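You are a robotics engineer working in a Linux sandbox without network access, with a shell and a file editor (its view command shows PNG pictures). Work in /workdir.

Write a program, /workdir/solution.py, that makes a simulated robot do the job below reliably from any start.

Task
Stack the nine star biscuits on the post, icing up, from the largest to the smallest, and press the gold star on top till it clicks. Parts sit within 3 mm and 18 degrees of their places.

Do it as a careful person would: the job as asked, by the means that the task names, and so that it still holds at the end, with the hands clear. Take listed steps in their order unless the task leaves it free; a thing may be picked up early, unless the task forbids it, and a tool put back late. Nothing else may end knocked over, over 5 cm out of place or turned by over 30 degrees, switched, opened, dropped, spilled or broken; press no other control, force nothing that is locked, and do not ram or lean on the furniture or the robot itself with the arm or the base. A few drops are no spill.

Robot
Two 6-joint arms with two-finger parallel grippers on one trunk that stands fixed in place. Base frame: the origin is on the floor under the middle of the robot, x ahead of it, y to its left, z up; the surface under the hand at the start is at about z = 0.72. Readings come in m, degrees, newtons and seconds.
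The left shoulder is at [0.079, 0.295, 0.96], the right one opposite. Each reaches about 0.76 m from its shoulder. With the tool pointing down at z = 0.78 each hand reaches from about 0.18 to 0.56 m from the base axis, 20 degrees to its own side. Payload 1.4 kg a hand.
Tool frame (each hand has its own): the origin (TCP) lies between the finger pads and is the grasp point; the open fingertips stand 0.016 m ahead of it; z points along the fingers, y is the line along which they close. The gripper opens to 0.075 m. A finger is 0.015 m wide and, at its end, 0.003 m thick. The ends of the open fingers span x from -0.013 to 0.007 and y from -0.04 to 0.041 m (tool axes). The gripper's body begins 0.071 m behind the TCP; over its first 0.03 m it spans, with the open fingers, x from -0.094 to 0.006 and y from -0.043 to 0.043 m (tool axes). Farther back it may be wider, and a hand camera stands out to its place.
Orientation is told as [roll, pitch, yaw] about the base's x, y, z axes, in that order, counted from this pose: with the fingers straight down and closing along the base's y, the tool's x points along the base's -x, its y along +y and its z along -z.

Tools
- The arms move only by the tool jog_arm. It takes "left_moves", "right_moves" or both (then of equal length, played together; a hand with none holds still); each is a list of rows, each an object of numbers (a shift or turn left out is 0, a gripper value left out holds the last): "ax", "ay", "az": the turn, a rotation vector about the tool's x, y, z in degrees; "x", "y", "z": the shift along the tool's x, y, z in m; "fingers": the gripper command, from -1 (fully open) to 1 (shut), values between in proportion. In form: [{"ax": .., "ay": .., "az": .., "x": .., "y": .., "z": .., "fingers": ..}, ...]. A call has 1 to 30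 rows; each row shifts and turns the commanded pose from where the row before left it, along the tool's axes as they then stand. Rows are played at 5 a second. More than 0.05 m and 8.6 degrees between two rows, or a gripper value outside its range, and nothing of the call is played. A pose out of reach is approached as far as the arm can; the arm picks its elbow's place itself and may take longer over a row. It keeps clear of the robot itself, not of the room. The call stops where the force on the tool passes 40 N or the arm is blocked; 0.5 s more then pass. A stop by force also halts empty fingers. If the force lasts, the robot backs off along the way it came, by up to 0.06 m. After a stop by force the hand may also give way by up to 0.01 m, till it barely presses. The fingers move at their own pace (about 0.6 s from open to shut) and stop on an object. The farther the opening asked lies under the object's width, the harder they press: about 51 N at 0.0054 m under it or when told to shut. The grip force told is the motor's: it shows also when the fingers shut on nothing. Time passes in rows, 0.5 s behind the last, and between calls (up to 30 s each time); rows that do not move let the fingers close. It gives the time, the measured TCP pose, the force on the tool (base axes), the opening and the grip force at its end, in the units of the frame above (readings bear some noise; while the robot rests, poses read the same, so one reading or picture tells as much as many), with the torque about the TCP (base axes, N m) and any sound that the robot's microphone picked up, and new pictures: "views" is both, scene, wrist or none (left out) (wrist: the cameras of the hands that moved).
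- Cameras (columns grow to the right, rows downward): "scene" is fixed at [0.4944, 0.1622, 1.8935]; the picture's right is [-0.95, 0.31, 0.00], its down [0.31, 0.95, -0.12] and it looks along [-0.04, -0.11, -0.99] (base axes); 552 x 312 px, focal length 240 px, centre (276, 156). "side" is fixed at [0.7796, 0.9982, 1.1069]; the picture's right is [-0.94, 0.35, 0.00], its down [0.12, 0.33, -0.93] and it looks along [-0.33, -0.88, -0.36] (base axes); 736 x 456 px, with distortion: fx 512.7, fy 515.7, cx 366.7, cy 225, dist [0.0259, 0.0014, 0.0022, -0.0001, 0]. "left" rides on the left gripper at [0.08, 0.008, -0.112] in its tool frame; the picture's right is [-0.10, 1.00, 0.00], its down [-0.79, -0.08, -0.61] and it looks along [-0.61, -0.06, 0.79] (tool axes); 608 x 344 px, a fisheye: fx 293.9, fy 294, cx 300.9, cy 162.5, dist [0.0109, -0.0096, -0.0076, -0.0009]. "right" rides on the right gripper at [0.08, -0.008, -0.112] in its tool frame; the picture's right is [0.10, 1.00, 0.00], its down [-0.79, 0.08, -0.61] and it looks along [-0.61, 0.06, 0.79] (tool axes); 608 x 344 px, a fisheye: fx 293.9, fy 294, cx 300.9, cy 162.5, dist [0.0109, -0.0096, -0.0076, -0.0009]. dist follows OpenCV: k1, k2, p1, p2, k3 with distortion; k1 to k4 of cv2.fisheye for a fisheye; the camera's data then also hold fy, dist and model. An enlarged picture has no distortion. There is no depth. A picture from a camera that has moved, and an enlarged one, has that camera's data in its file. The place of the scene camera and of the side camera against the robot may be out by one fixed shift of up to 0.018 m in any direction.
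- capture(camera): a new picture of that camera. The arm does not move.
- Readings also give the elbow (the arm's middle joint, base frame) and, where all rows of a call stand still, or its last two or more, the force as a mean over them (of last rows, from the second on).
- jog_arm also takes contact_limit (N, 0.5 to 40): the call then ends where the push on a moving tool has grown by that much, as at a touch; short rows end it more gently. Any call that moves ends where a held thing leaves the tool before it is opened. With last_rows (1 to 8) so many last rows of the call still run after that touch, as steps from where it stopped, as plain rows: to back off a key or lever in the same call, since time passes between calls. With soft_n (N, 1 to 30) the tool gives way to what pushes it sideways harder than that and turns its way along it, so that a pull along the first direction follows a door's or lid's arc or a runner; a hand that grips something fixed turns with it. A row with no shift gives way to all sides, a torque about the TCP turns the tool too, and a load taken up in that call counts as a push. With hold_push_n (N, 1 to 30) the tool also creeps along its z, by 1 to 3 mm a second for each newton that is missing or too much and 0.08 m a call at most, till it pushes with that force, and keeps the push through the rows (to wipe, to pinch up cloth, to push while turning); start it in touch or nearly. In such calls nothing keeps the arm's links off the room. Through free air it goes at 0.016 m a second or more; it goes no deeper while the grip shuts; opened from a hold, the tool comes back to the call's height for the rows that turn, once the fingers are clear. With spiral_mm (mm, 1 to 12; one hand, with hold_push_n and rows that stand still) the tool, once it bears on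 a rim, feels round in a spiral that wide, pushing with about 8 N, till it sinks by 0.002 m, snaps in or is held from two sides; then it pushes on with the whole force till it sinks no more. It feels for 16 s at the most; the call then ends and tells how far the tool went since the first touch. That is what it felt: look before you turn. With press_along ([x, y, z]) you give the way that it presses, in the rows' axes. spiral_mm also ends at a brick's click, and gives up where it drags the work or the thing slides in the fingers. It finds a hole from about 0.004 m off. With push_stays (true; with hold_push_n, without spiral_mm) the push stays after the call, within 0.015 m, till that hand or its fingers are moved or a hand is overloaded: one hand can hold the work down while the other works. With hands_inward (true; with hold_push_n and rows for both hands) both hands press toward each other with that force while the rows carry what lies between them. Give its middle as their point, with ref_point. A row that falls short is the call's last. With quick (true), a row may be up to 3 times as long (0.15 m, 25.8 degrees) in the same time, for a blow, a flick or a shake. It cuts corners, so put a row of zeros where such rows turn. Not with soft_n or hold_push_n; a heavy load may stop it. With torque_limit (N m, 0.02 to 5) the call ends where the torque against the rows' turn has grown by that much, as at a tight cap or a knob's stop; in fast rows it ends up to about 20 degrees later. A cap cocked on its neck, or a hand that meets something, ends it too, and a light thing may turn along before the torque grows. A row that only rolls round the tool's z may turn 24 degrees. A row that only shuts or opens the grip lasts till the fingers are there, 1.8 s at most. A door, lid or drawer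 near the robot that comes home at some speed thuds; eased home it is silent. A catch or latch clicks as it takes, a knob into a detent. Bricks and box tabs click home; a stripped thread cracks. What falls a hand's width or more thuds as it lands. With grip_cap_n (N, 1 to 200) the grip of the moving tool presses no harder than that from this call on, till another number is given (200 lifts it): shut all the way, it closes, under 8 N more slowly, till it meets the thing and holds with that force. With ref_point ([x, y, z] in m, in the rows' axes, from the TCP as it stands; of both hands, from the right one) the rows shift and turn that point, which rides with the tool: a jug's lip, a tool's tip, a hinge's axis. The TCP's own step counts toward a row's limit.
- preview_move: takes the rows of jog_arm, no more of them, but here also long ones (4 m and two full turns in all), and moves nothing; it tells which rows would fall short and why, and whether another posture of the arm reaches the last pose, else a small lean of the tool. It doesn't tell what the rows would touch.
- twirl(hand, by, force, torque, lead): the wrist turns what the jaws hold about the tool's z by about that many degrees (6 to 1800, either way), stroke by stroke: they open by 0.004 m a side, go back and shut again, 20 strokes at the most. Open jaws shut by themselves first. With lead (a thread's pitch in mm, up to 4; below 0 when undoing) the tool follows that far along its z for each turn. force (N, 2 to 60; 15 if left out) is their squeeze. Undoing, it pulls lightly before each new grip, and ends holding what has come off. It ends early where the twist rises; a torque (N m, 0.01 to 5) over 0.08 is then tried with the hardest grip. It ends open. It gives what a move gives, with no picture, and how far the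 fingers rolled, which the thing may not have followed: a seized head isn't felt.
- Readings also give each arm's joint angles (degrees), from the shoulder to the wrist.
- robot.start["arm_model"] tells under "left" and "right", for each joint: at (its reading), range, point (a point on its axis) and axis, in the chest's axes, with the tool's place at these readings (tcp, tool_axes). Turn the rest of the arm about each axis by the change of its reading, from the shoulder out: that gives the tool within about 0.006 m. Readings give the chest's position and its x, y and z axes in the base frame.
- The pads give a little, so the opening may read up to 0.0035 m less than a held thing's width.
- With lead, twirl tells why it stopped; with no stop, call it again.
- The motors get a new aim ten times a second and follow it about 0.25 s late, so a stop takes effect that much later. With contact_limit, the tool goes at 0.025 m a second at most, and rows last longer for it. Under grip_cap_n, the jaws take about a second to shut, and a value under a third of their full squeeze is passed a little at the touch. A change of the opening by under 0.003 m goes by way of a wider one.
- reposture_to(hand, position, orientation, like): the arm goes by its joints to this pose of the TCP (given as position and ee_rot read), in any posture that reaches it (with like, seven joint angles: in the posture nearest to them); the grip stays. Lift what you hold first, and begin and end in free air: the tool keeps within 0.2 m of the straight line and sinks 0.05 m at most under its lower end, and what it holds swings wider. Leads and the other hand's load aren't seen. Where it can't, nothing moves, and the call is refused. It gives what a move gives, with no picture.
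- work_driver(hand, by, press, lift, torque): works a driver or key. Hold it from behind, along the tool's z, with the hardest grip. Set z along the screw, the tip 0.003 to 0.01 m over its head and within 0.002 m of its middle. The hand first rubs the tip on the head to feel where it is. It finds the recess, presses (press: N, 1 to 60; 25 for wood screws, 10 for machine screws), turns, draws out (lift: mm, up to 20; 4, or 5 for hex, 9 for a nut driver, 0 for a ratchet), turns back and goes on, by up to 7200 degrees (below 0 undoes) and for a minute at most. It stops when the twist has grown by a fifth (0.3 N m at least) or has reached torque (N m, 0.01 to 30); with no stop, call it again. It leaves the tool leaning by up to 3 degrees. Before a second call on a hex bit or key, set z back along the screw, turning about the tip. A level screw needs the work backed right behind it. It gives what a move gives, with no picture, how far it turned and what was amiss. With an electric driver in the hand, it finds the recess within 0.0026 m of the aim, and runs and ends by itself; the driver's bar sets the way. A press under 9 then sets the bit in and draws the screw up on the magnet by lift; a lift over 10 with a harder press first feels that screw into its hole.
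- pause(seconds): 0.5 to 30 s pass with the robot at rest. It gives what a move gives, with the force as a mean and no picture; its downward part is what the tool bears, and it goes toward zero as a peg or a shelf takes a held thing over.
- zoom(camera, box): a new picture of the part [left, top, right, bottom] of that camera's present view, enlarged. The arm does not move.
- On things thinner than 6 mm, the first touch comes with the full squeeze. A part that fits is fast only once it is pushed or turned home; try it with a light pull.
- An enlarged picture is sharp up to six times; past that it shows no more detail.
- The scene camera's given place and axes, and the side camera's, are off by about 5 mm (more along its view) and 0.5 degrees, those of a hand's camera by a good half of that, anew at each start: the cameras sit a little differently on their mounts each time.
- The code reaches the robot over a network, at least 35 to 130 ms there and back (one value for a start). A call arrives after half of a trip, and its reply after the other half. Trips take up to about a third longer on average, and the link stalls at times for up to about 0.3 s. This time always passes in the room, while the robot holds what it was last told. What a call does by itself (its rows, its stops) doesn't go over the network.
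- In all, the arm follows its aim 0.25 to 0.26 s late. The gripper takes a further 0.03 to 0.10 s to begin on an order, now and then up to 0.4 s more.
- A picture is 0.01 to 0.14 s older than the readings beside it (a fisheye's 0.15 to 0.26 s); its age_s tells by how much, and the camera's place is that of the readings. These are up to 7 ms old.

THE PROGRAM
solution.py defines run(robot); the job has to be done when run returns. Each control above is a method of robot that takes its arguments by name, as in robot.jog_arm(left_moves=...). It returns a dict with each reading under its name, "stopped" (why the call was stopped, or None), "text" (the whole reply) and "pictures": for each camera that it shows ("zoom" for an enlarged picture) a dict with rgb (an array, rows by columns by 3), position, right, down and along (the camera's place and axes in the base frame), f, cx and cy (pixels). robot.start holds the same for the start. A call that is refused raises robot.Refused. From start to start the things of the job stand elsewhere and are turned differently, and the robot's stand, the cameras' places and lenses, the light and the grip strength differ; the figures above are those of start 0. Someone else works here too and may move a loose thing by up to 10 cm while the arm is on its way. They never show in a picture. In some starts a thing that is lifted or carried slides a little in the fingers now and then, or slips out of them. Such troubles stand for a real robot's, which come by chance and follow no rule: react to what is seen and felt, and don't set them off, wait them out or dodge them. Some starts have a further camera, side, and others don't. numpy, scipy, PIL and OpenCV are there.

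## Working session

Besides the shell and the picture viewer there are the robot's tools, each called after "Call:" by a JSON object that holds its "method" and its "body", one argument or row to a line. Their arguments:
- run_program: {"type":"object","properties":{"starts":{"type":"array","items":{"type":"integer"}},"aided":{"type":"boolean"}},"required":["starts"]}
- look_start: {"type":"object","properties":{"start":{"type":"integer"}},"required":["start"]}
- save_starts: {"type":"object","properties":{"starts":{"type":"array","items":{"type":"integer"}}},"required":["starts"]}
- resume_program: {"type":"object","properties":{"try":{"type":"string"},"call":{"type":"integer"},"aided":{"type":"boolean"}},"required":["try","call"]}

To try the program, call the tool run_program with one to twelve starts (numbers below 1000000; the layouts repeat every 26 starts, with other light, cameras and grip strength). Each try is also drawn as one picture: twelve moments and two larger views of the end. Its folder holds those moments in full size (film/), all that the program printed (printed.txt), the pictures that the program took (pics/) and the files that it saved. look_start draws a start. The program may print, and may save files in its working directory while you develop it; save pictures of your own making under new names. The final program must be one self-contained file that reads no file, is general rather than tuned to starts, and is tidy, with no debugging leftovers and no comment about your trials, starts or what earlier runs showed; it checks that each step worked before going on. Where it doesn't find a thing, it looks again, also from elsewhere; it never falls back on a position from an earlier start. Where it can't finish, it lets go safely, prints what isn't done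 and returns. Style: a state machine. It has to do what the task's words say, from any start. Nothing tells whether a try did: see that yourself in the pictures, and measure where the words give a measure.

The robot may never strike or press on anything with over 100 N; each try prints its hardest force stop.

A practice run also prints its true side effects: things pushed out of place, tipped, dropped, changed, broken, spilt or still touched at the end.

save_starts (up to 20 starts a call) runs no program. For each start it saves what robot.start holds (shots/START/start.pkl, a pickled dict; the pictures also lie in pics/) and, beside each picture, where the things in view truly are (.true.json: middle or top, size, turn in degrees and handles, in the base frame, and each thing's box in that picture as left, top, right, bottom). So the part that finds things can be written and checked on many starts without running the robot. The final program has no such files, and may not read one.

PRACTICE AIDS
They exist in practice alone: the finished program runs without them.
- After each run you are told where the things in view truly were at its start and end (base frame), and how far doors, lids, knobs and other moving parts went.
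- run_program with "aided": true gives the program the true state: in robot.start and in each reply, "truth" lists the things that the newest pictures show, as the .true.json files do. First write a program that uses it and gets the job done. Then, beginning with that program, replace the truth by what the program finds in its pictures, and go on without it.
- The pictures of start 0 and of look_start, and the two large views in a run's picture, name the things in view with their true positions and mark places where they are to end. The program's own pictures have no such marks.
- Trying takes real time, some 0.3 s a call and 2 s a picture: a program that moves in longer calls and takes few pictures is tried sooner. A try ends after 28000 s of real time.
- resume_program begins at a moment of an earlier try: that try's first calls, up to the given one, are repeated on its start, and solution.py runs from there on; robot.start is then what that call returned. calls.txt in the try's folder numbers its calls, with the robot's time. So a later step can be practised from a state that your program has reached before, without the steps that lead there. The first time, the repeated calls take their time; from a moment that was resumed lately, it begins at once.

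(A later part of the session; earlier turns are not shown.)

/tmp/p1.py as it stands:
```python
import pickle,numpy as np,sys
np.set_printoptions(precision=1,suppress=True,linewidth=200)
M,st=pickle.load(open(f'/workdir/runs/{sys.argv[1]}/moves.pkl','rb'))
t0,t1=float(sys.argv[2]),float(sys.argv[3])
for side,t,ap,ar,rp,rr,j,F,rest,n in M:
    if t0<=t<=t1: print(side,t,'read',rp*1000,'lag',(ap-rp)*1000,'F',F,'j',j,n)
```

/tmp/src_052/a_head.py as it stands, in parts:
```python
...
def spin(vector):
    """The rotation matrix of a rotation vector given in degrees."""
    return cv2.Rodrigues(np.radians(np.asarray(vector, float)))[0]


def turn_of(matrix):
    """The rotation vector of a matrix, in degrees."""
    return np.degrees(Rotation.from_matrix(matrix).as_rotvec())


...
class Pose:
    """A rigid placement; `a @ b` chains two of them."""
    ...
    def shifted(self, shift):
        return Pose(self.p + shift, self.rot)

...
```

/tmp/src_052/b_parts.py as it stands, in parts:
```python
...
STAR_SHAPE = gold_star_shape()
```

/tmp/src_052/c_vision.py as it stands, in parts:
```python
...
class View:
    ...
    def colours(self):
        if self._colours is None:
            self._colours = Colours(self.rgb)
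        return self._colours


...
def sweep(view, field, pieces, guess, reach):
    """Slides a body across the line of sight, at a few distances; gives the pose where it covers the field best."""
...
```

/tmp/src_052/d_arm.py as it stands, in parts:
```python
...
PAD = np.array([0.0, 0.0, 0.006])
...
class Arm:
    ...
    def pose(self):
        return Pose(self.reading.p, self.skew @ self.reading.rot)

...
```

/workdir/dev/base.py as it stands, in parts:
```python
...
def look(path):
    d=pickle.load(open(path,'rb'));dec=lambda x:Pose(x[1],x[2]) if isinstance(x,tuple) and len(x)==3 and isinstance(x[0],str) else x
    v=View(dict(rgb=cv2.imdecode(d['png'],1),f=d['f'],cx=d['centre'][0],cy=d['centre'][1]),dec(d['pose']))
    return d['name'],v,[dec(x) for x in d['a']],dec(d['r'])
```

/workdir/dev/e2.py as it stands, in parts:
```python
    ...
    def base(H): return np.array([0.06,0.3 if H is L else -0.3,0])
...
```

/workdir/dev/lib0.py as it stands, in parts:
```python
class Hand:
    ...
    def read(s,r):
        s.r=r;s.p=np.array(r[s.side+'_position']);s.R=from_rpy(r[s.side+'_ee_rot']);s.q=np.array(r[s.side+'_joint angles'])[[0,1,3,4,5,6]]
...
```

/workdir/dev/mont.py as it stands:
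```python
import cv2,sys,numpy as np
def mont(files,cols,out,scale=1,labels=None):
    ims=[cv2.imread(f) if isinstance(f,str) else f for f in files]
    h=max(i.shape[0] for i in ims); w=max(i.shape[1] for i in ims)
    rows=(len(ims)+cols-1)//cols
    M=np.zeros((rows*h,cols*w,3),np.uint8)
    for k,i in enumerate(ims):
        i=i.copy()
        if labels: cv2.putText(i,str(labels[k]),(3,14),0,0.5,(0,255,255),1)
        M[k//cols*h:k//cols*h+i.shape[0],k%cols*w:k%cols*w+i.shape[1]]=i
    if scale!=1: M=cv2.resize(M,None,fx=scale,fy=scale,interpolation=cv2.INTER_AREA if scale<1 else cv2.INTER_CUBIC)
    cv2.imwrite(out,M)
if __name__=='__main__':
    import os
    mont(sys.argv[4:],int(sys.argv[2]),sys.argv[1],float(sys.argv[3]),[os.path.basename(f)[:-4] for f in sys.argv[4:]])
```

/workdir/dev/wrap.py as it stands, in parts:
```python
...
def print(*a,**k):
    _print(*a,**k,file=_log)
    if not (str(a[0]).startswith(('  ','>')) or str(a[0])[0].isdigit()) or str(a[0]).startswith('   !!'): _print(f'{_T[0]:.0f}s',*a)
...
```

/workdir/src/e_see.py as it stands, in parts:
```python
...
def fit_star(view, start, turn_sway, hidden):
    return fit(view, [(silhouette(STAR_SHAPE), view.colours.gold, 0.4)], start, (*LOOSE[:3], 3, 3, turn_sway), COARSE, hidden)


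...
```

```bash
cd /workdir; grep -B14 -A30 "take the gold star flat" runs/054_start104/log.txt | cut -c1-150; echo =====; grep -B42 -A22 "slipped" runs/054_start106/log.txt | cut -c1-150
```

```text
   [84] pin [0.71] 105 [1.5 2.5 0.6] [-0.1  0.3 -1.7]
   settle 3 1.2 [-1.1 -0.3  0.3] 0.3
   [85] held [0.76] 122 [ 0.1 -0.  -0.1] [ 0.2  0.1 -0. ]
   [86] aside [0.67] 79 [-0.1 -0.2  0. ]
   settle 1 1.1 [ 0.9  0.4 -0.5] 0.2
380s check k=8 left az=-28 lean=42 r0 s0 open=2.4 calls=263
   [87] stand [0.9] 324 [ 0.6 -2.1 -0.7] [-0.4 -0.4 -1.4]
387s scout k=9 right az=-5 lean=36 r0 s30 open=2.0 calls=266
   [88] star [0.92] 209 [5.5 1.1 1.4] [ -5.3   1.  113. ]
394s approach_star k=9 right az=-5 lean=36 r0 s30 open=44.9 calls=269
   [89] star [0.98] 208 [ 3.2 -3.2 -2.2] [-0.7 -2.7  0.1]
401s pick_star k=9 right az=-65 lean=40 r0 s0 open=44.9 calls=273
   [90] star [0.94] 205 [1.9 0.9 1.3] [-0.1 -0.1  0.2]
   settle 0 0.9 [0.1 0.2 0.9] 0.2
pick_star: the fingers did not take the gold star flat
411s recover k=9 right az=-65 lean=40 r0 s0 open=45.1 calls=282
416s survey k=9 right az=-65 lean=40 r0 s0 open=45.1 calls=286
   stand [469.1  75.2 722.8] ranks [] bare [(668, 0.89, [0.65, -0.36])]
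421s inspect k=9 right az=-65 lean=40 r0 s0 open=45.1 calls=291
   [91] stand [0.91] 326 [-0.6  0.3 -2.8] [-0.1  0.7  0.5]
432s scout k=9 right az=-5 lean=36 r0 s30 open=45.1 calls=294
   [92] star [0.91] 214 [-4.7  7.7  1.2] [  3.3   0.4 119.5]
439s approach_star k=9 right az=-5 lean=36 r0 s30 open=45.1 calls=297
   [93] star [0.99] 206 [ 2.5 -0.5 -1.5] [-0.8 -1.7 -0.6]
445s pick_star k=9 right az=-45 lean=32 r0 s0 open=45.1 calls=300
   [94] star [0.96] 213 [ 1.4 -1.5  1.2] [ 0.1  0.  -0.1]
   settle 3 0.9 [-0.4  0.8  0.1] 0.2
460s carry k=9 right az=-45 lean=32 r0 s0 open=7.1 calls=314
   [95] star [0.69] 89 [-6.5 -5.8  0.6] [ 0.2 -1.2 20.5]
   [96] stand [1.0] 193 [-7.  13.8  4.4] [ 2.7  4.5 -3.7]
466s crown k=9 right az=43 lean=32 r0 s0 open=7.1 calls=316
   [97] star [0.82] 112 [-0.7 -0.7  0.6] [-0.6  0.8  0. ]
   [98] stand [0.91] 326 [-1.1 -0.5  1.1] [-0.5  0.8 -0.4]
   settle 4 1.8 [-0.6 -0.9 -1.5] 0.3
   [99] star [0.74] 100 [ 0.   0.1 -0.1] [ 0.2 -0.1  0. ]
   [100] stand [0.93] 317 [-2.   2.5  0.8] [-0.1 -0.   0.2]
   settle 4 1.7 [ 1.2  1.3 -0.1] 0.3
   [101] star [0.73] 98 [-0.  0. -0.] [0. 0. 0.]
   [102] stand [0.95] 300 [-0.1 -0.3 -0.5] [-0.1  0.  -0. ]
   settle 1 0.4 [ 0.1  0.3 -0.3] 0.1
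   [103] star [0.69] 93 [-0. -0.  0.] [ 0. -0. -0.]
   [104] stand [0.95] 304 [ 0.1 -0.1 -0. ] [0.1 0.1 0. ]
483s press k=9 right az=43 lean=32 r0 s0 open=7.1 calls=333
   !! snap None
495s verify k=9 right az=43 lean=32 r0 s0 open=45.2 calls=343
=====
   settle 1 1.0 [ 0.5 -0.8  0.4] 0.3
111s carry k=2 left az=-17 lean=42 r0 s0 open=6.8 calls=82
   [23] held [0.88] 189 [-0.3 -0.1 -0.7] [0.1 0.  0.4]
   [24] stand [0.86, 0.75] 308 [ 1.  -0.2  1. ] [-0.9  0.   0. ]
115s thread k=2 left az=-40 lean=42 r0 s0 open=6.8 calls=84
   [25] held [0.95] 209 [-0.   0.  -0.1] [-0.   0.1 -0.2]
   [26] pin [1.0] 173 [1.8 2.8 2.4] [ 0.2  0.  10.4]
   settle 0 0.9 [-0.3  0.8  0.2] 0.3
   [27] held [0.95] 208 [ 0.  -0.1 -0. ] [ 0.  -0.  -0.1]
   [28] aside [0.83] 199 [ 0.  0. -0.]
   settle 0 0.6 [ 0.3  0.4 -0.4] 0.3
123s check k=2 left az=-40 lean=42 r0 s0 open=2.0 calls=90
   [29] stand [0.82, 0.75] 297 [-1.  -1.1 -2.1] [ 0.1  0.1 15.3]
132s scout k=3 right az=-15 lean=46 r0 s90 open=1.3 calls=93
   [30] biscuit [0.97] 350 [-22.9  -1.1   5.5] [-4.4  1.2  2.4]
138s pull k=3 right az=-15 lean=46 r0 s90 open=1.3 calls=95
   [31] biscuit [0.99] 355 [-4.1  1.   2.2] [ 0.3  0.8 -0.3]
   [32] biscuit [0.99] 355 [ 3.5 -5.9  0.2] [-0.  -0.  -0.1]
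   settle 1 0.9 [ 0.2 -0.1  0.8] 0.4
   [33] biscuit [0.98] 354 [3.4 3.2 0.7] [-0.1  0.  16.5]
164s pull k=3 right az=-30 lean=50 r72 s3 open=0.0 calls=111
   [34] biscuit [0.98] 353 [ 2.3 -2.5 -1. ] [-0.4 -0.5  0. ]
   [35] biscuit [0.94] 339 [ 6.3 -3.6  0.4] [-0.1 -0.1 -0.1]
   settle 5 2.3 [-0.5  0.  -2.3] 3.3
   [36] biscuit [0.95] 343 [4.2 1.9 1.8] [ 0.   0.  -0.3]
205s pull k=3 right az=-15 lean=54 r30 s3 open=0.0 calls=144
   [37] biscuit [0.98] 353 [ 1.5 -3.2 -2.3] [0.2 0.  0.1]
   [38] biscuit [0.96] 346 [ 5.1 -2.8 -0.2] [-0.1 -0.1 -0. ]
   settle 1 0.6 [ 0.2 -0.5 -0.3] 1.5
   [39] biscuit [0.96] 347 [2.3 8.1 2.7] [ 0.1 -0.1 -0.6]
230s pull k=3 right az=-15 lean=52 r30 s5 open=0.0 calls=162
   [40] biscuit [0.98] 352 [ 2.3 -1.8 -2.7] [ 0.2 -0.1  0.1]
   [41] biscuit [0.96] 346 [ 2.4 -1.6 -0.1] [-0.1  0.  -0.1]
   settle 1 0.6 [-0.3  0.4 -0.1] 0.2
   [42] biscuit [0.96] 344 [4.  7.  1.3] [ 0.2 -0.  -0.3]
252s approach k=3 right az=-2 lean=52 r0 s0 open=0.0 calls=179
   [43] biscuit [0.96] 347 [ 2.6  0.8 -1. ] [ 0.  -0.5  0.3]
257s pick k=3 right az=-2 lean=52 r0 s0 open=0.0 calls=181
   [44] biscuit [0.96] 345 [ 6.  -1.9  0.5] [ 0.1 -0.1  0.1]
   [45] biscuit [0.96] 344 [ 1.  -1.1 -0.6] [-0.1  0.1 -0.1]
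   settle 5 0.5 [-0.1 -0.4 -0.2] 3.2
287s carry k=3 right az=-2 lean=52 r0 s0 open=10.0 calls=210
carry: biscuit 4 slipped from the fingers
293s recover k=3 right az=36 lean=52 r0 s0 open=10.0 calls=212
297s survey k=3 right az=36 lean=52 r0 s0 open=2.0 calls=215
   stand [519.  -75.2 725.1] ranks [3.13, 4.11, 5.05, 5.89, 6.85, 7.74, 9.65, 9.85] bare [(844, 0.9, [0.56, -0.46])]
301s inspect k=3 right az=36 lean=52 r0 s0 open=2.0 calls=225
   [46] stand [0.81, 0.82] 292 [-2.2 23.4  9.5] [ 5.2 -0.3  3.7]
308s scout k=3 right az=-12 lean=46 r0 s60 open=2.0 calls=227
   [47] biscuit [0.98] 353 [-20.4  -1.1  10.9] [-5.   0.6  2.4]
314s pull k=3 right az=-12 lean=46 r0 s60 open=2.0 calls=230
   [48] biscuit [0.98] 354 [-2.8 -3.9  1.2] [-0.2  0.2 -0.4]
   [49] biscuit [0.96] 345 [ 3.6 -1.2 -0.2] [-0.1  0.   0.1]
   settle 3 0.8 [ 0.8 -0.2  0.3] 0.2
   [50] biscuit [0.97] 350 [-1.7  9.5  2.5] [ 0.1 -0.1 -7.8]
348s approach k=3 right az=9 lean=52 r0 s0 open=0.0 calls=258
   [51] biscuit [0.97] 349 [ 2.8 -0.  -1.9] [-0.1 -0.7  0.2]
352s pick k=3 right az=9 lean=52 r0 s0 open=0.0 calls=260
   [52] biscuit [0.97] 349 [ 3.8 -0.2  0.2] [ 0.  -0.1  0.1]
   [53] biscuit [0.94] 338 [ 2.9 -1.  -0.1] [ 0.1 -0.1  0.1]
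   settle 3 0.8 [-0.2  0.1  0.7] 1.6
377s carry k=3 right az=9 lean=52 r0 s0 open=6.8 calls=284
   [54] held [0.26] 57 None
   [55] stand [0.77, 0.91] 232 [-12.7  16.2 -17.8] [ 6.4  4.  -1.2]
384s thread k=3 right az=-21 lean=52 r0 s0 open=6.9 calls=286
```

```bash
cd /workdir; ls runs/054_start101 | grep -v -E "^(ov|look)_"; ls runs/054_start101/film; ls runs/054_start101/pics | grep -v zoom | head; for s in 97 100 101 102 106 95 103; do echo "-- $s"; grep -E "\] (pin|yaw) " runs/054_start$s/log.txt | sed -E 's/.* ([-0-9.]+)\]?$/\1/' | tr '\n' ' '; echo; done
```

```text
calls.txt
film
film.png
log.txt
moves.pkl
pics
printed.txt
solution.py
00_0s.png
01_23s.png
02_45s.png
03_67s.png
04_86s.png
05_116s.png
06_141s.png
07_180s.png
08_212s.png
09_268s.png
10_318s.png
11_394s.png
000_left.json
000_left.png
000_right.json
000_right.png
000_scene.json
000_scene.png
000_side.json
000_side.png
011_scene.json
011_scene.png
-- 97
26.087227256409232 4.    [17] pin [1.0] 172 [-0.4 -2.   0.8] [ 0.1  0.3 -7. ] 6.1 -8.8 7.2 0.9 -2.2 -2.7 4.7 
-- 100
26.039586912947076 3.3 -7.9 7.6 -6.3 -7.7 -2.7 0.7 0.7 -2.9 
-- 101
-26.021352006537306 -3.4 5.5 -7.9 6.7 -7.5 7.2 -1.9 6.7 -5.8 
-- 102
27.15218202760787 1.3 -4.5 -7.6 8.2 -1.7 0.2 -0.2 -3.6 4.5 
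-- 106
40.57078111210961    [7] pin [1.0] 150 [1.2 0.2 2. ] [ 0.2  0.5 -5. ] 7.7 10.4 1.1 5.4 8.6 -0.1 -1.7 -0.5 
-- 95
28.92188728546014 0.8 -0.9 -0.7 -2.3 -1.9 2.1 0.2 1.7 1.7 
-- 103
-26.160214235087224 -1.9 0.2 0.4 0.7 -5.7 -4.6 2.4 -1.1 0.3 
```

```bash
cd /workdir; grep -h -E "\] pin \[" runs/0{26,27,32,39,52,54}_*/log.txt | grep -v None | sed -E 's/.*[ []([-0-9.]+) *\]$/\1/' | python3 -c "
import sys,numpy as np
a=np.array([float(x) for x in sys.stdin]);print(len(a),np.percentile(abs(a),[50,90,99,100]))"; sed -n 270,284p runs/054_start104/calls.txt | cut -c1-200; python3 /tmp/p1.py 054_start104 400 416; python3 dev/mont.py /tmp/m.png 3 0.6 runs/054_start104/ov_{088,089,090,093,094,095}.jpg
```

```text
528 [ 1.6    6.2    8.546 10.4  ]
270 399.1 s jog_arm
271 400.0 s jog_arm
272 401.0 s jog_arm
273 401.1 s zoom
274 403.0 s jog_arm
275 403.9 s jog_arm
276 404.0 s zoom
277 405.7 s jog_arm
278 406.5 s jog_arm
279 407.8 s jog_arm
280 408.6 s jog_arm
281 409.7 s jog_arm
282 410.9 s jog_arm
283 412.2 s jog_arm
284 413.0 s jog_arm
right 400.0 read [ 632.8 -319.6  808.3] lag [ 1.9  0.2 -0.8] F [-0.7, -0.1, -0.3] j [  4.1  65.7  45.5  49.4 124.1  64.2] 16
right 403.9 read [ 645.  -341.3  768.8] lag [-0.5 -2.8 -2.6] F [-0.9, -0.2, 0.1] j [  1.9  70.9  45.   42.3 124.1  61.5] 4
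right 406.5 read [ 648.4 -348.   761.5] lag [-0.4 -2.6 -1.8] F [0.4, 0.2, 0.3] j [  1.3  71.3  46.2  39.3 124.1  61. ] 2
right 413.0 read [ 647.6 -346.7  759.6] lag [-0.4 -1.2  0. ] F [0.9, -0.6, -0.5] j [  1.4  71.4  46.5  39.2 124.1  61.2] 1
right 415.5 read [ 644.9 -347.   789.5] lag [ 3.5 -0.9  5.5] F [1.5, -0.4, -0.2] j [  1.4  67.9  46.5  42.7 124.1  61.2] 4
```

View /tmp/m.png

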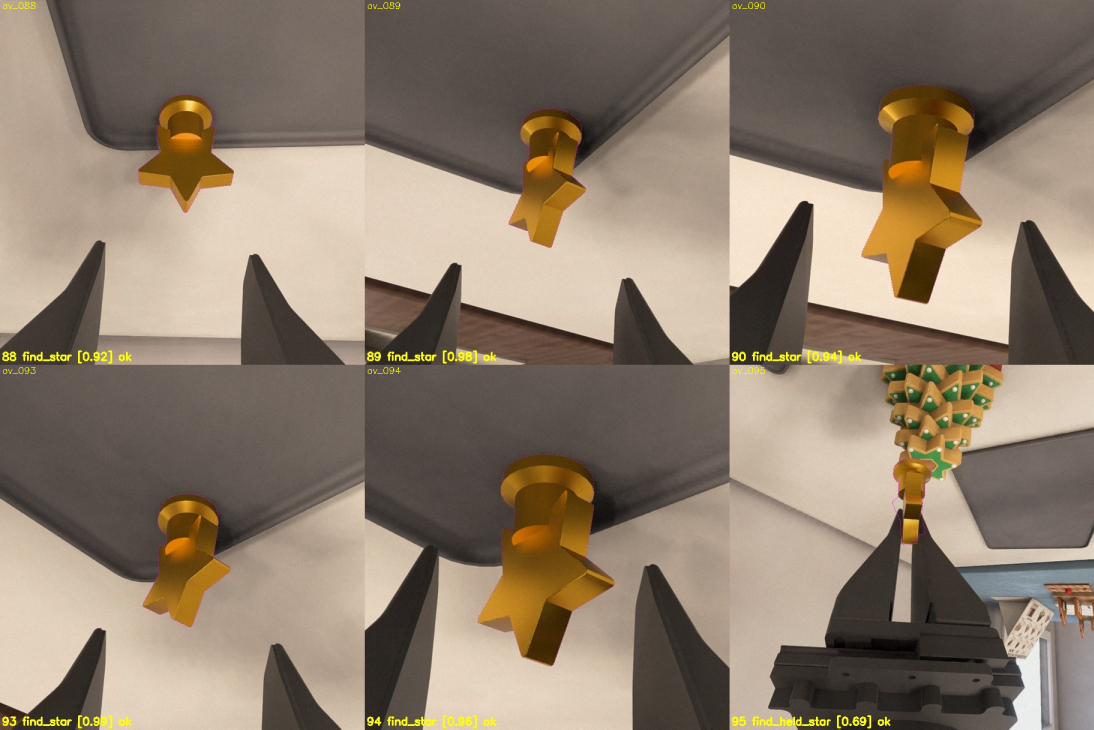

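```bash
cd /workdir; cat > /tmp/t4.py <<'E'
exec(open('/workdir/dev/base.py').read())
for d,ns in (('054_start104',(95,97,99)),):
  for n in ns:
    name,v,a,r=look(f'/workdir/runs/{d}/look_{n:03d}.pkl')
    hand,guess,hid=a
    for turn in (0,-12,12,-24,24):
        pad=hand(PAD)
        s=Pose(pad,spin(turn*hand.rot[:,2]))@guess.shifted(-pad)
        f=fit_star(v,s,0.3,hid)
        print(n,turn,np.round(f.shares[0],2),f.points[0],hand.rot.T@(f.pose.p-guess.p)*1000,hand.rot.T@turn_of(f.pose.rot@guess.rot.T))
    s=sweep(v,v.colours.gold,STAR_SHAPE,guess,0.01);f=fit_star(v,s,0.3,hid);print('sweep',f.shares,f.points,hand.rot.T@(f.pose.p-guess.p)*1000)
E
python3 /tmp/t4.py; grep -h -A1 -E "^[0-9]+s carry k=9" runs/0{26,27,32,39,52,54}_*/log.txt | grep -v "^--" | paste - - | sed -E 's/ +/ /g; s/calls=[0-9]+//' | cut -d' ' -f4- | awk '{print}' | sort -k3,3 | cut -c1-120
```

```text
95 0 0.69 81.0 [ 7.3  0.1 -5.4] [ 0.3 -0.9 -0.2]
95 -12 0.65 74.0 [ 7.2  0.1 -5.1] [-4.7 -0.9 -9.1]
95 12 0.64 82.0 [ 7.4  0.1 -5.7] [ 5.7 -1.   8.5]
95 -24 0.69 89.0 [ 7.1  0.1 -5. ] [-10.1  -1.1 -17.8]
95 24 0.42 53.0 [ 6.9  0.2 -5.2] [ 7.  -2.3 19.6]
sweep [0.7] [81.] [ 7.3  0.1 -5.4]
97 0 0.82 112.0 [ 0.5 -0.  -1. ] [-0.1  1.   0.1]
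97 -12 0.39 56.0 [-1.3 -0.3  4.3] [ -2.1   1.7 -10.8]
97 12 0.86 104.0 [ 0.4 -0.  -0.9] [5.3 0.8 8.9]
97 -24 0.05 8.0 [-1.7 -6.5 -3.3] [ -0.3  -0.1 -23.8]
97 24 0.17 22.0 [-4.1  7.1  2.3] [-0.4 -0.9 24.1]
sweep [0.8] [112.] [ 0.5 -0.  -1. ]
99 0 0.74 100.0 [-0.   0.1  0.1] [-0.1 -0.2  0.1]
99 -12 0.47 64.0 [-0.  0.  0.] [-5.2 -0.2 -8.8]
99 12 0.1 14.0 [1.4 2.1 1.1] [3.6 1.  9.9]
99 -24 0.07 11.0 [-1.  -6.3 -5.8] [ -1.2  -0.1 -23.3]
99 24 0.19 25.0 [-3.5  7.3  3.2] [-0.1 -0.8 23.9]
sweep [0.7] [101.] [-0.   0.1  0.1]
left az=-161 lean=24 r0 s0 open=7.4 	 [88] star [0.79] 84 [-1.2 0.7 -2.5] [-0.3 -0.2 -0. ]
left az=-161 lean=24 r0 s0 open=7.4 	 [89] star [0.78] 83 [-3.5 1.8 0.6] [0. 0.2 0. ]
left az=-110 lean=32 r0 s0 open=7.5 	 [90] star [0.81] 83 [-1.5 0.6 -0.2] [-0.4 -0.7 -0. ]
left az=-110 lean=32 r0 s0 open=7.5 	 [95] star [0.74] 72 [-1. -0.4 0.1] [-1.4 -0.3 0. ]
left az=-110 lean=32 r0 s0 open=7.6 	 [94] star [0.87] 80 [ 0.4 -0. 1.5] [ 0.2 -1.4 -0. ]
left az=-67 lean=32 r0 s0 open=7.3 	 [93] star [0.92] 98 [-3.6 1.4 1.2] [0.4 1.5 0. ]
left az=-67 lean=32 r0 s0 open=7.4 	 [99] star [0.87] 87 [-3.2 0.9 0.6] [0. 1.4 0. ]
right az=-14 lean=32 r0 s0 open=7.6 	 [92] star [1.0] 96 [ 1.2 1.2 -1.3] [-0.2 -0. 0. ]
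right az=-15 lean=32 r0 s0 open=7.6 	 [100] star [0.94] 94 [ 0.6 1.1 -0.1] [0.3 0.4 0. ]
right az=-15 lean=32 r0 s0 open=7.6 	 [96] star [1.0] 95 [-0.1 0.6 0.5] [0. 0.9 0. ]
right az=-28 lean=32 r0 s0 open=7.3 	 [100] star [0.9] 87 [-1.4 0.3 0.2] [0.4 0.5 0. ]
right az=-28 lean=32 r0 s0 open=7.5 	 [103] star [0.94] 82 [3.1 2. 0.1] [-0.2 -0.3 -0. ]
right az=-28 lean=32 r0 s0 open=7.6 	 [100] star [0.92] 90 [-0.9 -0. -0.5] [-0. -0. 0.]
right az=-28 lean=32 r0 s0 open=7.6 	 [113] star [0.89] 80 [0.7 1. 0.1] [ 0.2 0. -0. ]
right az=-29 lean=32 r0 s0 open=7.4 	 [128] star [0.86] 87 [-1. 0.7 -0.8] [0.9 0.5 0. ]
right az=-34 lean=32 r0 s0 open=7.5 	 [92] star [0.93] 86 [-0.2 0.5 0.1] [0.3 0.2 0. ]
right az=-34 lean=32 r0 s0 open=7.5 	 [92] star [0.9] 85 [-0.5 -0.8 0.8] [-1. -0.8 0. ]
right az=-38 lean=32 r0 s0 open=7.2 	 [92] star [0.95] 98 [-1.4 -0.8 -0.5] [-0.4 -0.2 0. ]
right az=-38 lean=32 r0 s0 open=7.4 	 [95] star [0.96] 89 [0.1 0.3 0. ] [-0.7 -0.6 -0. ]
right az=-45 lean=32 r0 s0 open=7.1 	 [95] star [0.69] 89 [-6.5 -5.8 0.6] [ 0.2 -1.2 20.5]
right az=2 lean=32 r0 s0 open=7.4 	 [88] star [0.9] 84 [ 0.5 0.8 -0.3] [-0. -0.7 -0. ]
right az=2 lean=32 r0 s0 open=7.5 	 [86] star [0.87] 87 [-0.9 0.2 -0.4] [0.5 0.4 0. ]
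right az=22 lean=32 r0 s0 open=7.4 	 [87] star [0.9] 91 [-1.6 -0.6 -1.3] [-0.5 0.6 0. ]
right az=22 lean=32 r0 s0 open=7.4 	 [90] star [0.97] 89 [0.4 0.7 1.9] [-0.4 -0.2 0. ]
right az=22 lean=32 r0 s0 open=7.4 	 [90] star [0.99] 90 [0.9 1.1 0.5] [-1. -0.4 -0. ]
right az=26 lean=32 r0 s0 open=7.5 	 [98] star [0.66] 63 [ 0.2 -0.1 0.5] [-0.8 -0.6 0. ]
right az=26 lean=32 r0 s0 open=7.6 	 [99] star [0.77] 70 [0. 0.5 1. ] [ 0.5 -0.9 -0. ]
right az=38 lean=32 r0 s0 open=7.3 	 [99] star [0.94] 98 [-2.7 -1.4 -0.3] [0.4 0.3 0. ]
right az=38 lean=32 r0 s0 open=7.6 	 [98] star [0.93] 85 [0.4 1.4 2.2] [ 1.3 -0.4 0. ]
right az=54 lean=32 r0 s0 open=7.4 	 [90] star [0.83] 84 [-0.4 0.4 0.1] [ 0.4 -0.1 0. ]
right az=54 lean=32 r0 s0 open=7.6 	 [86] star [0.84] 77 [0.5 0.8 0.8] [-0.2 -1.1 0. ]
right az=-27 lean=40 r0 s0 open=7.6 	 [86] star [0.93] 79 [-0.4 0.3 2.7] [-0.5 0.6 -0. ]
right az=-38 lean=40 r0 s0 open=7.4 	 [88] star [0.98] 93 [-1.6 -0.5 0.8] [0.7 0.1 0. ]
right az=-43 lean=40 r0 s0 open=7.3 	 [88] star [0.91] 91 [0.1 0.5 0.4] [ 0.1 -0.3 0. ]
right az=-43 lean=40 r0 s0 open=7.4 	 [96] star [0.88] 91 [-0.1 0.5 -1. ] [ 0.7 -1. 0. ]
right az=-6 lean=40 r0 s0 open=7.3 	 [88] star [0.96] 103 [-0.5 -0.2 0.2] [-0.2 -0. 0. ]
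right az=-6 lean=40 r0 s0 open=7.5 	 [86] star [0.99] 88 [0.5 0.9 1.4] [ 0.2 -0.5 0. ]
right az=-65 lean=40 r0 s0 open=7.3 	 [92] star [0.9] 104 [-0.2 0.9 -3.1] [0.2 0.4 0. ]
right az=45 lean=40 r0 s0 open=7.3 	 [88] star [0.91] 89 [-2.5 -1.4 0.7] [-0.6 1.2 -0. ]
right az=55 lean=40 r0 s0 open=7.2 	 [90] star [0.8] 119 [-5.3 -3.2 -4.6] [0.1 0.4 0.1]
right az=-21 lean=48 r0 s0 open=7.4 	 [86] star [0.97] 102 [-0. 0.1 0.4] [-0.1 -0.2 -0. ]
right az=-21 lean=48 r0 s0 open=7.6 	 [89] star [1.0] 105 [0.8 1.5 0.2] [ 0. 0.6 -0. ]
right az=-7 lean=48 r0 s0 open=7.5 	 [94] star [1.0] 97 [1. 1. 1.] [ 0.2 -0.1 -0. ]
right az=-7 lean=48 r0 s0 open=7.5 	 [99] star [1.0] 98 [-0. 0.6 0.8] [ 0.1 0.1 -0. ]
right az=10 lean=48 r0 s0 open=7.2 	 [96] star [0.97] 107 [-8.6 -6.7 2.3] [ 2.9 -3.8 -0. ]
right az=10 lean=48 r0 s0 open=7.4 	 [92] star [0.97] 104 [0.3 0.9 0.3] [ 0.3 -0.4 -0. ]
right az=9 lean=48 r0 s0 open=7.6 	 [97] star [0.98] 102 [0.1 0.2 0.4] [-0.2 0.1 0. ]
right az=9 lean=48 r0 s0 open=7.8 	 [90] star [0.99] 116 [-0.7 -0.2 -2.5] [ 0.2 -0.6 0. ]
right az=18 lean=54 r-30 s0 open=7.6 	 [87] star [0.93] 80 [-1.9 -0.9 4.9] [-6.1 7.1 0. ]
right az=35 lean=54 r-30 s0 open=7.3 	 [102] star [0.87] 94 [-3.6 -2.5 0.7] [-6.5 8.6 0. ]
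right az=35 lean=54 r-30 s0 open=7.5 	 [98] star [0.8] 82 [-2.3 -0.9 -1.9] [-4.2 6.1 -0. ]
right az=43 lean=54 r-30 s0 open=7.6 	 [97] star [0.99] 86 [-0.1 -0.6 -0. ] [-0.3 -0.3 0. ]
right az=8 lean=54 r-30 s0 open=7.5 	 [86] star [0.98] 121 [-2.9 -2.4 -3.1] [-4.5 4.1 0. ]
right az=-8 lean=58 r0 s8 open=7.3 	 [86] star [0.96] 88 [3.3 2.7 4. ] [ 0.9 -1.3 -0. ]
right az=-8 lean=58 r0 s8 open=7.4 	 [94] star [1.0] 78 [3.1 2.3 5. ] [ 0.7 -1.5 0. ]
left az=-14 lean=62 r-30 s22 open=7.9 	 [90] star [0.13] 17 None
left az=-28 lean=62 r-30 s22 open=7.2 	 [98] star [0.93] 99 [4.4 6.5 2.1] [13.8 -3.2 0. ]
left az=-34 lean=62 r30 s22 open=7.0 	 [90] star [0.79] 89 [ 1.1 -6.7 1.7] [-9.4 7.4 0. ]
```

```bash
cd /workdir && cat src/h_job.py
```

```text
# ---------------------------------------------------------------- the job

TRIES = 22      # at each part
LOSSES = 2      # a part that leaves the fingers so often is caught on something, which more tugs would drag along


class Job:
    """The state machine: each state does one step, checks it and gives the next state."""

    def __init__(self, robot):
        self.robot, self.table = robot, Table()
        self.arms = [Arm(robot, side) for side in ("left", "right")]
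        self.way = Way(self.arms[0], 0.0, 0.0)
        self.part = None        # the part that is due, as the table lists it
        self.held = None        # its pose in the tool's frame while it is held
        self.origin = None      # the way it was taken and the hand's pose then
        self.released = False   # it was let go on the post and has yet to be seen there
        self.tries, self.pulls, self.losses = 0, 0, 0

    @property
    def arm(self):
        return self.way.arm

    @property
    def at_star(self):
        return self.table.count == COUNT

    @property
    def name(self):
        return "the gold star" if self.at_star else f"biscuit {self.table.count + 1}"

    def run(self):
        state = self.prepare
        while state:
            try:
                state = state()
            except (Trouble, self.robot.Refused) as trouble:
                print(f"{state.__name__}: {trouble}")
                self.tries += 1
                if state in (self.give_up, self.leave):
                    state = self.leave if state == self.give_up else None
                else:
                    state = self.recover if self.tries < TRIES else self.give_up

    def take(self, way):
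        """Gives the table to the arm of a way."""
        if way is None:
            raise Trouble(f"{self.name} is out of reach")
        for arm in self.arms:
            if arm is not way.arm:
                arm.park()
        self.way = way

    # Finding one's way

    def prepare(self):
        """Measures where each hand's camera sits."""
        for arm in self.arms:
            arm.set_opening(FULL_OPENING)
            for reach, lean in ((0.5, 55), (0.42, 30), (0.56, 62)):
                arm.travel(hand_pose(np.array([reach, 0.3 * arm.sign, 0.95]), 0, lean))
                if arm.calibrate():
                    break
            arm.park()
        return self.survey

    def survey(self):
        """Looks at the table from overhead, with the arms out of the way."""
        for arm in self.arms:
            arm.park()
        self.table.survey(self.robot)
        return self.inspect if self.table.stand else self.search

    def search(self):
        """Looks over the table with the hands' cameras for what the overhead camera does not show."""
        table = self.table
        for arm, (azimuth, reach) in itertools.product(self.arms, ((-35, 0.3), (0, 0.24), (30, 0.26), (10, 0.46), (-22, 0.48))):
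            self.take(Way(arm, azimuth * arm.sign, 0))
            place = arm.chain.shoulder * (1, 1, 0) + reach * heading(self.way.azimuth)
            arm.set_opening(0.0)
            arm.travel(hand_pose(place + UP * 0.95, self.way.azimuth, 0))
            table.take_missing(arm.look(place + 0.12 * heading(self.way.azimuth) + UP * TABLE, 0.3))
            if table.stand and table.next_part():
                return self.inspect
        self.tries += 3
        raise Trouble(f"{self.name if table.stand else 'the stand'} is nowhere to be seen")

    def lookout(self):
        """The hand's pose from which its camera sees the top of the stack and the post."""
        azimuth, lean = self.way.azimuth, self.way.lean
        camera = (hand_pose(np.zeros(3), 0, lean) @ self.arm.mount).p
        height = POST_TOP + (0.055 if self.at_star else 0.04)
        radius = tip_radius(max(self.table.count - 1, 0))
        away = (height + camera[2] - stack_top(self.table.count)) * np.tan(np.radians(min(lean + 7, 68))) + 0.8 * radius
        back = np.clip(away + camera[0], 0.04, 0.16)
        return hand_pose(self.table.stand.p + UP * height - back * heading(azimuth), azimuth, lean)

    def look_at_stand(self):
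        return self.arm.look(self.table.stand(UP * 0.1), 0.15)

    def see_post_yaw(self):
        arm, table = self.arm, self.table
        view = arm.look(table.stand(UP * 0.03), 0.03)
        yaw = post_yaw(view, table.stand, arm.fingers_in(view))
        if yaw is not None:
            table.stand = Pose.flat(table.stand.p, yaw)

    def inspect(self):
        """Looks at the stand from near by, and counts whether a biscuit that was let go lies on it."""
        table = self.table
        arm = min(self.arms, key=lambda arm: arm.distance(table.stand))
        self.take(Way(arm, arm.bearing(table.stand) + (0, 25, -25)[self.tries // 2 % 3], 30))
        arm.travel(self.lookout())
        view = self.look_at_stand()
        counts = [table.count] + [table.count + 1] * (self.released and not self.at_star)
        fits = {count: fit_stand(view, count, table.stand, 0.05, arm.fingers_in(view)) for count in counts}
        count = max(counts, key=lambda count: sum(fits[count].shares) if fits[count] else 0)
        if fits[count] is None:
            table.stand = table.stand if table.count else None
            raise Trouble("the stand is not where it was seen")
        table.stand = arm.level_by(fits[count].pose)
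        if count > table.count:
            self.count_in()
        if table.count == 0:
            self.see_post_yaw()
        return self.verify if self.released and self.at_star and table.star() is None else self.choose

    def choose(self):
        """Turns to the next part."""
        table = self.table
        self.part, self.tries = table.next_part(), self.tries + 1
        if self.tries > TRIES:
            return self.give_up
        if self.part is None:
            return self.search if table.fresh else self.survey
        table.fresh = False
        way = None if self.at_star else way_to_biscuit(table, self.part, self.arms, self.arm)
        self.take(way or way_to_look(table, self.part, self.arms))
        self.part.pose.p[2] = self.arm.floor + (0.0 if self.at_star else THICK)
        return self.approach if way else self.scout

    def scout(self):
        """Looks from near by at a part for which the overhead camera shows no way."""
        self.arm.travel(overlooking(self.part.pose, self.way))
        if self.at_star:
            self.arm.set_opening(STAR_OPENING)
            self.see_star(0.04, range(0, 180, 30))
            return self.approach_star
        self.see_biscuit(0.04)
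        way = way_to_biscuit(self.table, self.part, [self.arm], self.arm)
        self.way = way or self.way
        return self.approach if way else self.pull

    # The biscuits

    def see_biscuit(self, reach, identify=False):
        rank = self.table.count
        view = self.arm.look(self.part.pose.p, tip_radius(rank) + reach + 0.005)
        seen = find_biscuit(view, rank, self.part.pose, reach, self.arm.fingers_in(view))
        if seen is None or (identify and rank_of(view, rank, seen, self.arm.fingers_in(view)) != rank):
            raise Trouble(f"{self.name} is not where it was seen")
        self.part.pose = self.arm.level_by(seen, THICK)

    def approach(self):
        """Stops above the biscuit, makes sure of it and settles how to take it."""
        arm, expected = self.arm, self.part.pose
        arm.travel(before(in_hole(expected, self.way), self.way))
        self.see_biscuit(0.04, identify=True)
        way = way_to_biscuit(self.table, self.part, [arm], arm, self.way.azimuth)
        if way is None or self.tries >= TRIES:
            return self.choose
        settled = abs(way.azimuth - self.way.azimuth) <= 25 and apart(expected, self.part.pose) < 0.03
        self.way, self.tries = way, self.tries + (not settled)
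        return self.pick if settled else self.approach

    def pull(self):
        """Hooks a far biscuit's hole with a fingertip and draws it nearer; each further pull slants more and bears down harder."""
        arm = self.arm
        self.take(way := way_to_hook(self.table, self.part, arm))
        arm.set_opening(0.0)
        arm.travel(before(hooked(self.part.pose, way), way, 0.02, 0.055))
        self.see_biscuit(0.02)
        self.take(way := way_to_hook(self.table, self.part, arm))
        arm.reach(before(hooked(self.part.pose, way), way, 0.0, 0.022), 0.06, 0.003, 3)
        self.see_biscuit(0.01)
        hook, shift = hooked(self.part.pose, way), pull_for(self.table, self.part, way, min(25 * self.pulls, 45))
        arm.reach(hook, 0.03, 0.0012, 5)
        self.pulls += 1
        pressing = arm.aim.shifted(-UP * min(0.008 * self.pulls, 0.024))
        arm.follow([pressing] + arm.line(pressing, pressing.shifted(shift), 0.025))
        arm.relax()
        self.part.pose = self.part.pose.shifted(shift / 2)
        arm.reach(before(arm.pose, way, 0.005, 0.055), 0.08, 0.01, 2)
        self.see_biscuit(0.03)
        if way_to_biscuit(self.table, self.part, self.arms, arm) or self.pulls > 6:
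            return self.choose
        return self.pull

    def pick(self):
        """Puts the shut fingertips in the hole, which spares the brittle points, and spreads them by steps while they centre."""
        arm, way = self.arm, self.way
        slant = max(0, way.lean - 42)       # flatter fingers need a stretched arm, and they ride up the hole's near rim
        arm.set_opening(0.0)
        for rise in (0.03, 0.019) if slant else (0.016,):
            arm.reach(before(in_hole(self.part.pose, way), way, 0.0, rise), 0.05 if slant else 0.1, 0.003, 1)
            self.see_biscuit(0.01)
        grip = in_hole(self.part.pose, way)
        arm.reach(before(grip, way, -0.0003 * slant, 0.0), 0.03, 0.0009, 5)
        if slant:
            arm.follow([arm.aim.shifted(-UP * 0.0012 * slant)])
        arm.set_opening(0.0032, 0.0064, HOLE_SPREAD)
        if not self.holding():
            self.let_go()
            raise Trouble(f"the fingertips missed the hole of {self.name}")
        self.held = grip.inverse() @ Pose.flat(self.part.pose.p - UP * 0.001, way.azimuth + hole_turn(self.table.count))
        self.origin, self.released = (way, grip), False
        arm.slide(before(arm.pose, way, 0.005, 0.025), 0.06, 0)
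        return self.carry

    def holding(self):
        """Whether the fingers' opening is that of the grip on the part."""
        return 0.003 < self.arm.opening < 0.011 if self.at_star else 0.004 < self.arm.opening < HOLE_SPREAD - 0.0018

    def let_go(self):
        self.held = None
        self.arm.set_opening(STAR_OPENING if self.at_star else 0.002)

    def hand_for(self, height):
        """The hand's pose that holds the part level on the post's axis, a biscuit with its hole turned to suit."""
        yaw = (hand_pose(np.zeros(3), self.way.azimuth, self.way.lean, self.way.roll) @ self.held).yaw
        if not self.at_star:
            yaw += wrap((self.table.stand @ seat(self.table.count)).yaw - yaw, 60)
        return Pose.flat(self.table.stand.p + UP * height, yaw) @ self.held.inverse()

    def see_held(self, view):
        """Finds how the part sits in the hand now; gives the outlines of both."""
        arm, rank = self.arm, self.table.count
        if not self.holding():
            raise Trouble(f"{self.name} slipped from the fingers")
        fingers, guess = arm.fingers_in(view), arm.pose @ self.held
        seen = find_held_star(view, arm.pose, guess, fingers) if self.at_star else find_held_biscuit(view, rank, guess, fingers)
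        if seen is not None:
            self.held = arm.pose.inverse() @ seen
        return fingers + hulls_of(view, arm.pose @ self.held, STAR_SHAPE if self.at_star else biscuit_shape(rank))

    def carry(self):
        """Brings the part to where the hand's camera sees it together with the stand."""
        arm, table, expected = self.arm, self.table, self.table.stand
        _, self.way = way_to_pin(table, self.way) if self.at_star else way_to_post(table, arm, self.way.lean)
        arm.travel(self.lookout(), 0.16)
        view = self.look_at_stand()
        stand = find_stand(view, table.count, table.stand, 0.05, self.see_held(view))
        if stand is None:
            raise Trouble("the stand is not where it was seen")
        table.stand = arm.level_by(stand)
        if apart(table.stand, expected) > 0.035 and self.tries < TRIES:
            self.tries += 1
            return self.carry
        return self.crown if self.at_star else self.thread

    def thread(self):
        """Lowers the hole over the pin and lets the biscuit slide down the post."""
        arm, table = self.arm, self.table
        arm.slide(self.hand_for(POST_TOP + THICK + 0.01 + 0.6 * tip_radius(table.count)), rest=2)
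        view = arm.look(table.stand(UP * (POST_TOP + 0.015)), 0.065)
        stand = find_pin(view, table.count, table.stand, self.see_held(view))
        if stand is None:
            raise Trouble("the pin is not under the biscuit")
        table.stand = Pose.flat(stand(UP * POST_TOP) - UP * POST_TOP, table.stand.yaw)
        for _ in range(4):
            arm.reach(self.hand_for(POST_TOP + THICK + 0.003), 0.06, 0.001, 4)
            view = arm.look(table.stand(UP * (POST_TOP - 0.005)), 0.06)
            aside = post_aside(view, table.count, table.stand, self.see_held(view))
            if aside is None:
                raise Trouble("the post is not under the biscuit")
            table.stand = table.stand.shifted(aside)
            if apart(arm.pose @ self.held, table.stand) < 0.0018:
                break
        if arm.reach(self.hand_for(POST_TOP + 0.0055), 0.025, 0.0012, 5) > 0.003 or not self.holding():
            raise Trouble("the hole did not go over the pin")
        self.let_go()
        self.released = True
        return self.check

    def check(self):
        """Makes sure that the biscuit lies on the stack."""
        arm, table = self.arm, self.table
        arm.travel(self.lookout())
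        view = self.look_at_stand()
        stand = find_stand(view, table.count + 1, table.stand, 0.015, arm.fingers_in(view))
        stand = stand and arm.level_by(stand)
        if stand is None or abs(stand.p[2] - table.stand.p[2]) > 0.006 or abs(wrap(stand.yaw - table.stand.yaw, 60)) > 24:
            raise Trouble(f"{self.name} does not lie on the stack")
        table.stand = stand
        self.count_in()
        return self.choose

    def count_in(self):
        table = self.table
        table.count, table.biscuits = table.count + 1, [patch for patch in table.biscuits if patch is not self.part]
        table.shunned, self.released, self.tries, self.pulls, self.losses = [], False, 0, 0, 0

    # The gold star

    def see_star(self, reach, turns=(0,)):
        view = self.arm.look(self.part.pose(UP * 0.022), 0.03 + reach)
        seen = find_star(view, self.part.pose, reach, self.arm.fingers_in(view), turns)
        if seen is None or seen.tilt > 15:
            raise Trouble("the gold star does not stand where it was seen")
        self.part.pose = self.arm.level_by(seen)

    def approach_star(self):
        self.take(way := way_to_star(self.table, self.part, self.arms, self.arm))
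        self.arm.travel(before(on_star(self.part.pose, way), way, 0.03, 0.04))
        self.arm.set_opening(STAR_OPENING)
        self.see_star(0.03)
        return self.pick_star

    def pick_star(self):
        """Takes the gold star by the flat sides of its plate."""
        arm, way = self.arm, self.way
        arm.reach(before(on_star(self.part.pose, way), way, 0.005, 0.008), 0.08, 0.003, 1)
        self.see_star(0.01, (0, -10, 10))
        if arm.reach(on_star(self.part.pose, way), 0.04, 0.001, 8) > 0.004:
            raise Trouble("the fingers did not get to the gold star")
        hand = arm.pose
        arm.set_opening(0.012)
        arm.set_opening(0.0)
        if not self.holding():
            self.let_go()
            raise Trouble("the fingers did not take the gold star flat")
        self.held, self.origin, self.released = between_pads(self.part.pose, hand), (way, hand), False
        arm.slide(before(arm.pose, way, 0.01, 0.03), 0.06, 0)
        return self.carry

    def crown(self):
        """Brings the gold star's socket right over the pin."""
        arm, table = self.arm, self.table
        arm.slide(self.hand_for(POST_TOP + 0.025), rest=2)
        for _ in range(6):
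            view = arm.look(table.stand(UP * POST_TOP), 0.045)
            hidden = self.see_held(view)
            stand = find_stand(view, COUNT, table.stand, 0.01, hidden) or find_pin(view, COUNT, table.stand, hidden)
            if stand is None:
                raise Trouble("the pin is not under the gold star")
            table.stand = arm.level_by(stand @ Pose(UP * POST_TOP), POST_TOP) @ Pose(-UP * POST_TOP)
            off = (arm.pose @ self.held).p - table.stand(UP * (POST_TOP + 0.005))
            if length(off[:2]) < 0.001 and abs(off[2]) < 0.004:
                break
            arm.reach(self.hand_for(POST_TOP + 0.005), 0.04, 0.0006, 4, self.held.p)
        return self.press

    def press(self):
        """Presses the gold star down in small steps till it clicks."""
        arm, table = self.arm, self.table
        arm.heard, lag = "", arm.aim.p[2] - arm.reading.p[2]
        while not any(sound in arm.heard for sound in ("snap", "click")):
            height = (arm.pose @ self.held).p[2] - table.stand.p[2]
            pressed = lag - (arm.aim.p[2] - arm.reading.p[2])
            if pressed > (0.025 if height > POST_TOP - 0.004 else 0.06) or height < STAR_SEAT - 0.012 or not self.holding():
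                raise Trouble("the gold star did not click")
            if arm.slide(self.hand_for(height - 0.003), 0.03):
                raise Trouble("the gold star did not go over the pin")
        arm.slide(self.hand_for(STAR_SEAT - 0.003), 0.03)
        arm.relax()
        self.let_go()
        self.released = True
        arm.slide(before(arm.pose, self.way, 0.03, 0.03), 0.06, 0)
        return self.verify

    def verify(self):
        """Makes sure that the gold star stands on the post by itself."""
        arm, table = self.arm, self.table
        self.way = self.way._replace(lean=min(self.way.lean, 45))
        arm.travel(self.lookout())
        view = arm.look(table.stand(UP * POST_TOP), 0.05)
        seated = Pose.flat(table.stand(UP * STAR_SEAT), self.way.azimuth)
        star = find_star(view, seated, 0.01, arm.fingers_in(view), range(0, 180, 30))
        if star is None or star.tilt > 12 or apart(star, seated) > 0.012 or abs(star.p[2] - seated.p[2]) > 0.007:
            raise Trouble("the gold star does not show on the post")
        print("The nine biscuits are stacked and the gold star has clicked.")
        return self.leave

    # Setbacks and the end

    def back_off(self):
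        """Lifts the hand straight up, with the part if it still holds it and else with nothing."""
        arm = self.arm
        if not arm.parked:
            arm.relax()
            if self.held and not self.holding():
                self.losses += 1
                self.let_go()
            if arm.pose.p[2] < TRAVEL_HEIGHT - 0.01:
                arm.slide(arm.pose.shifted(UP * 0.03), 0.05)

    def recover(self):
        self.table.shunned.append(self.way)
        self.back_off()
        if self.losses >= LOSSES:
            return self.give_up
        return self.relocate if self.held else self.survey

    def relocate(self):
        """Holds the part aside, over the table, while the overhead camera finds the stand again."""
        arm, table = self.arm, self.table
        arm.travel(hand_pose(np.array([0.44, 0.45 * arm.sign, 0.94]), 22 * arm.sign, self.way.lean), 0.16)
        table.survey(self.robot, parts=False)
        return self.carry

    def give_up(self):
        """Says what is left to do and puts back what the hand holds."""
        stacked = self.table.count
        print(f"Not done: {stacked} of {COUNT} biscuits are stacked, and the gold star was not seen clicked on the post.")
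        self.back_off()
        if self.held:
            self.way, hand = self.origin
            self.arm.travel(before(hand, self.way, 0.0, 0.04), 0.16)
            self.arm.reach(hand.shifted(UP * 0.001), 0.03, 0.002, 4)
            self.let_go()
        return self.leave

    def leave(self):
        for arm in self.arms:
            arm.park()


def run(robot):
    Job(robot).run()
```

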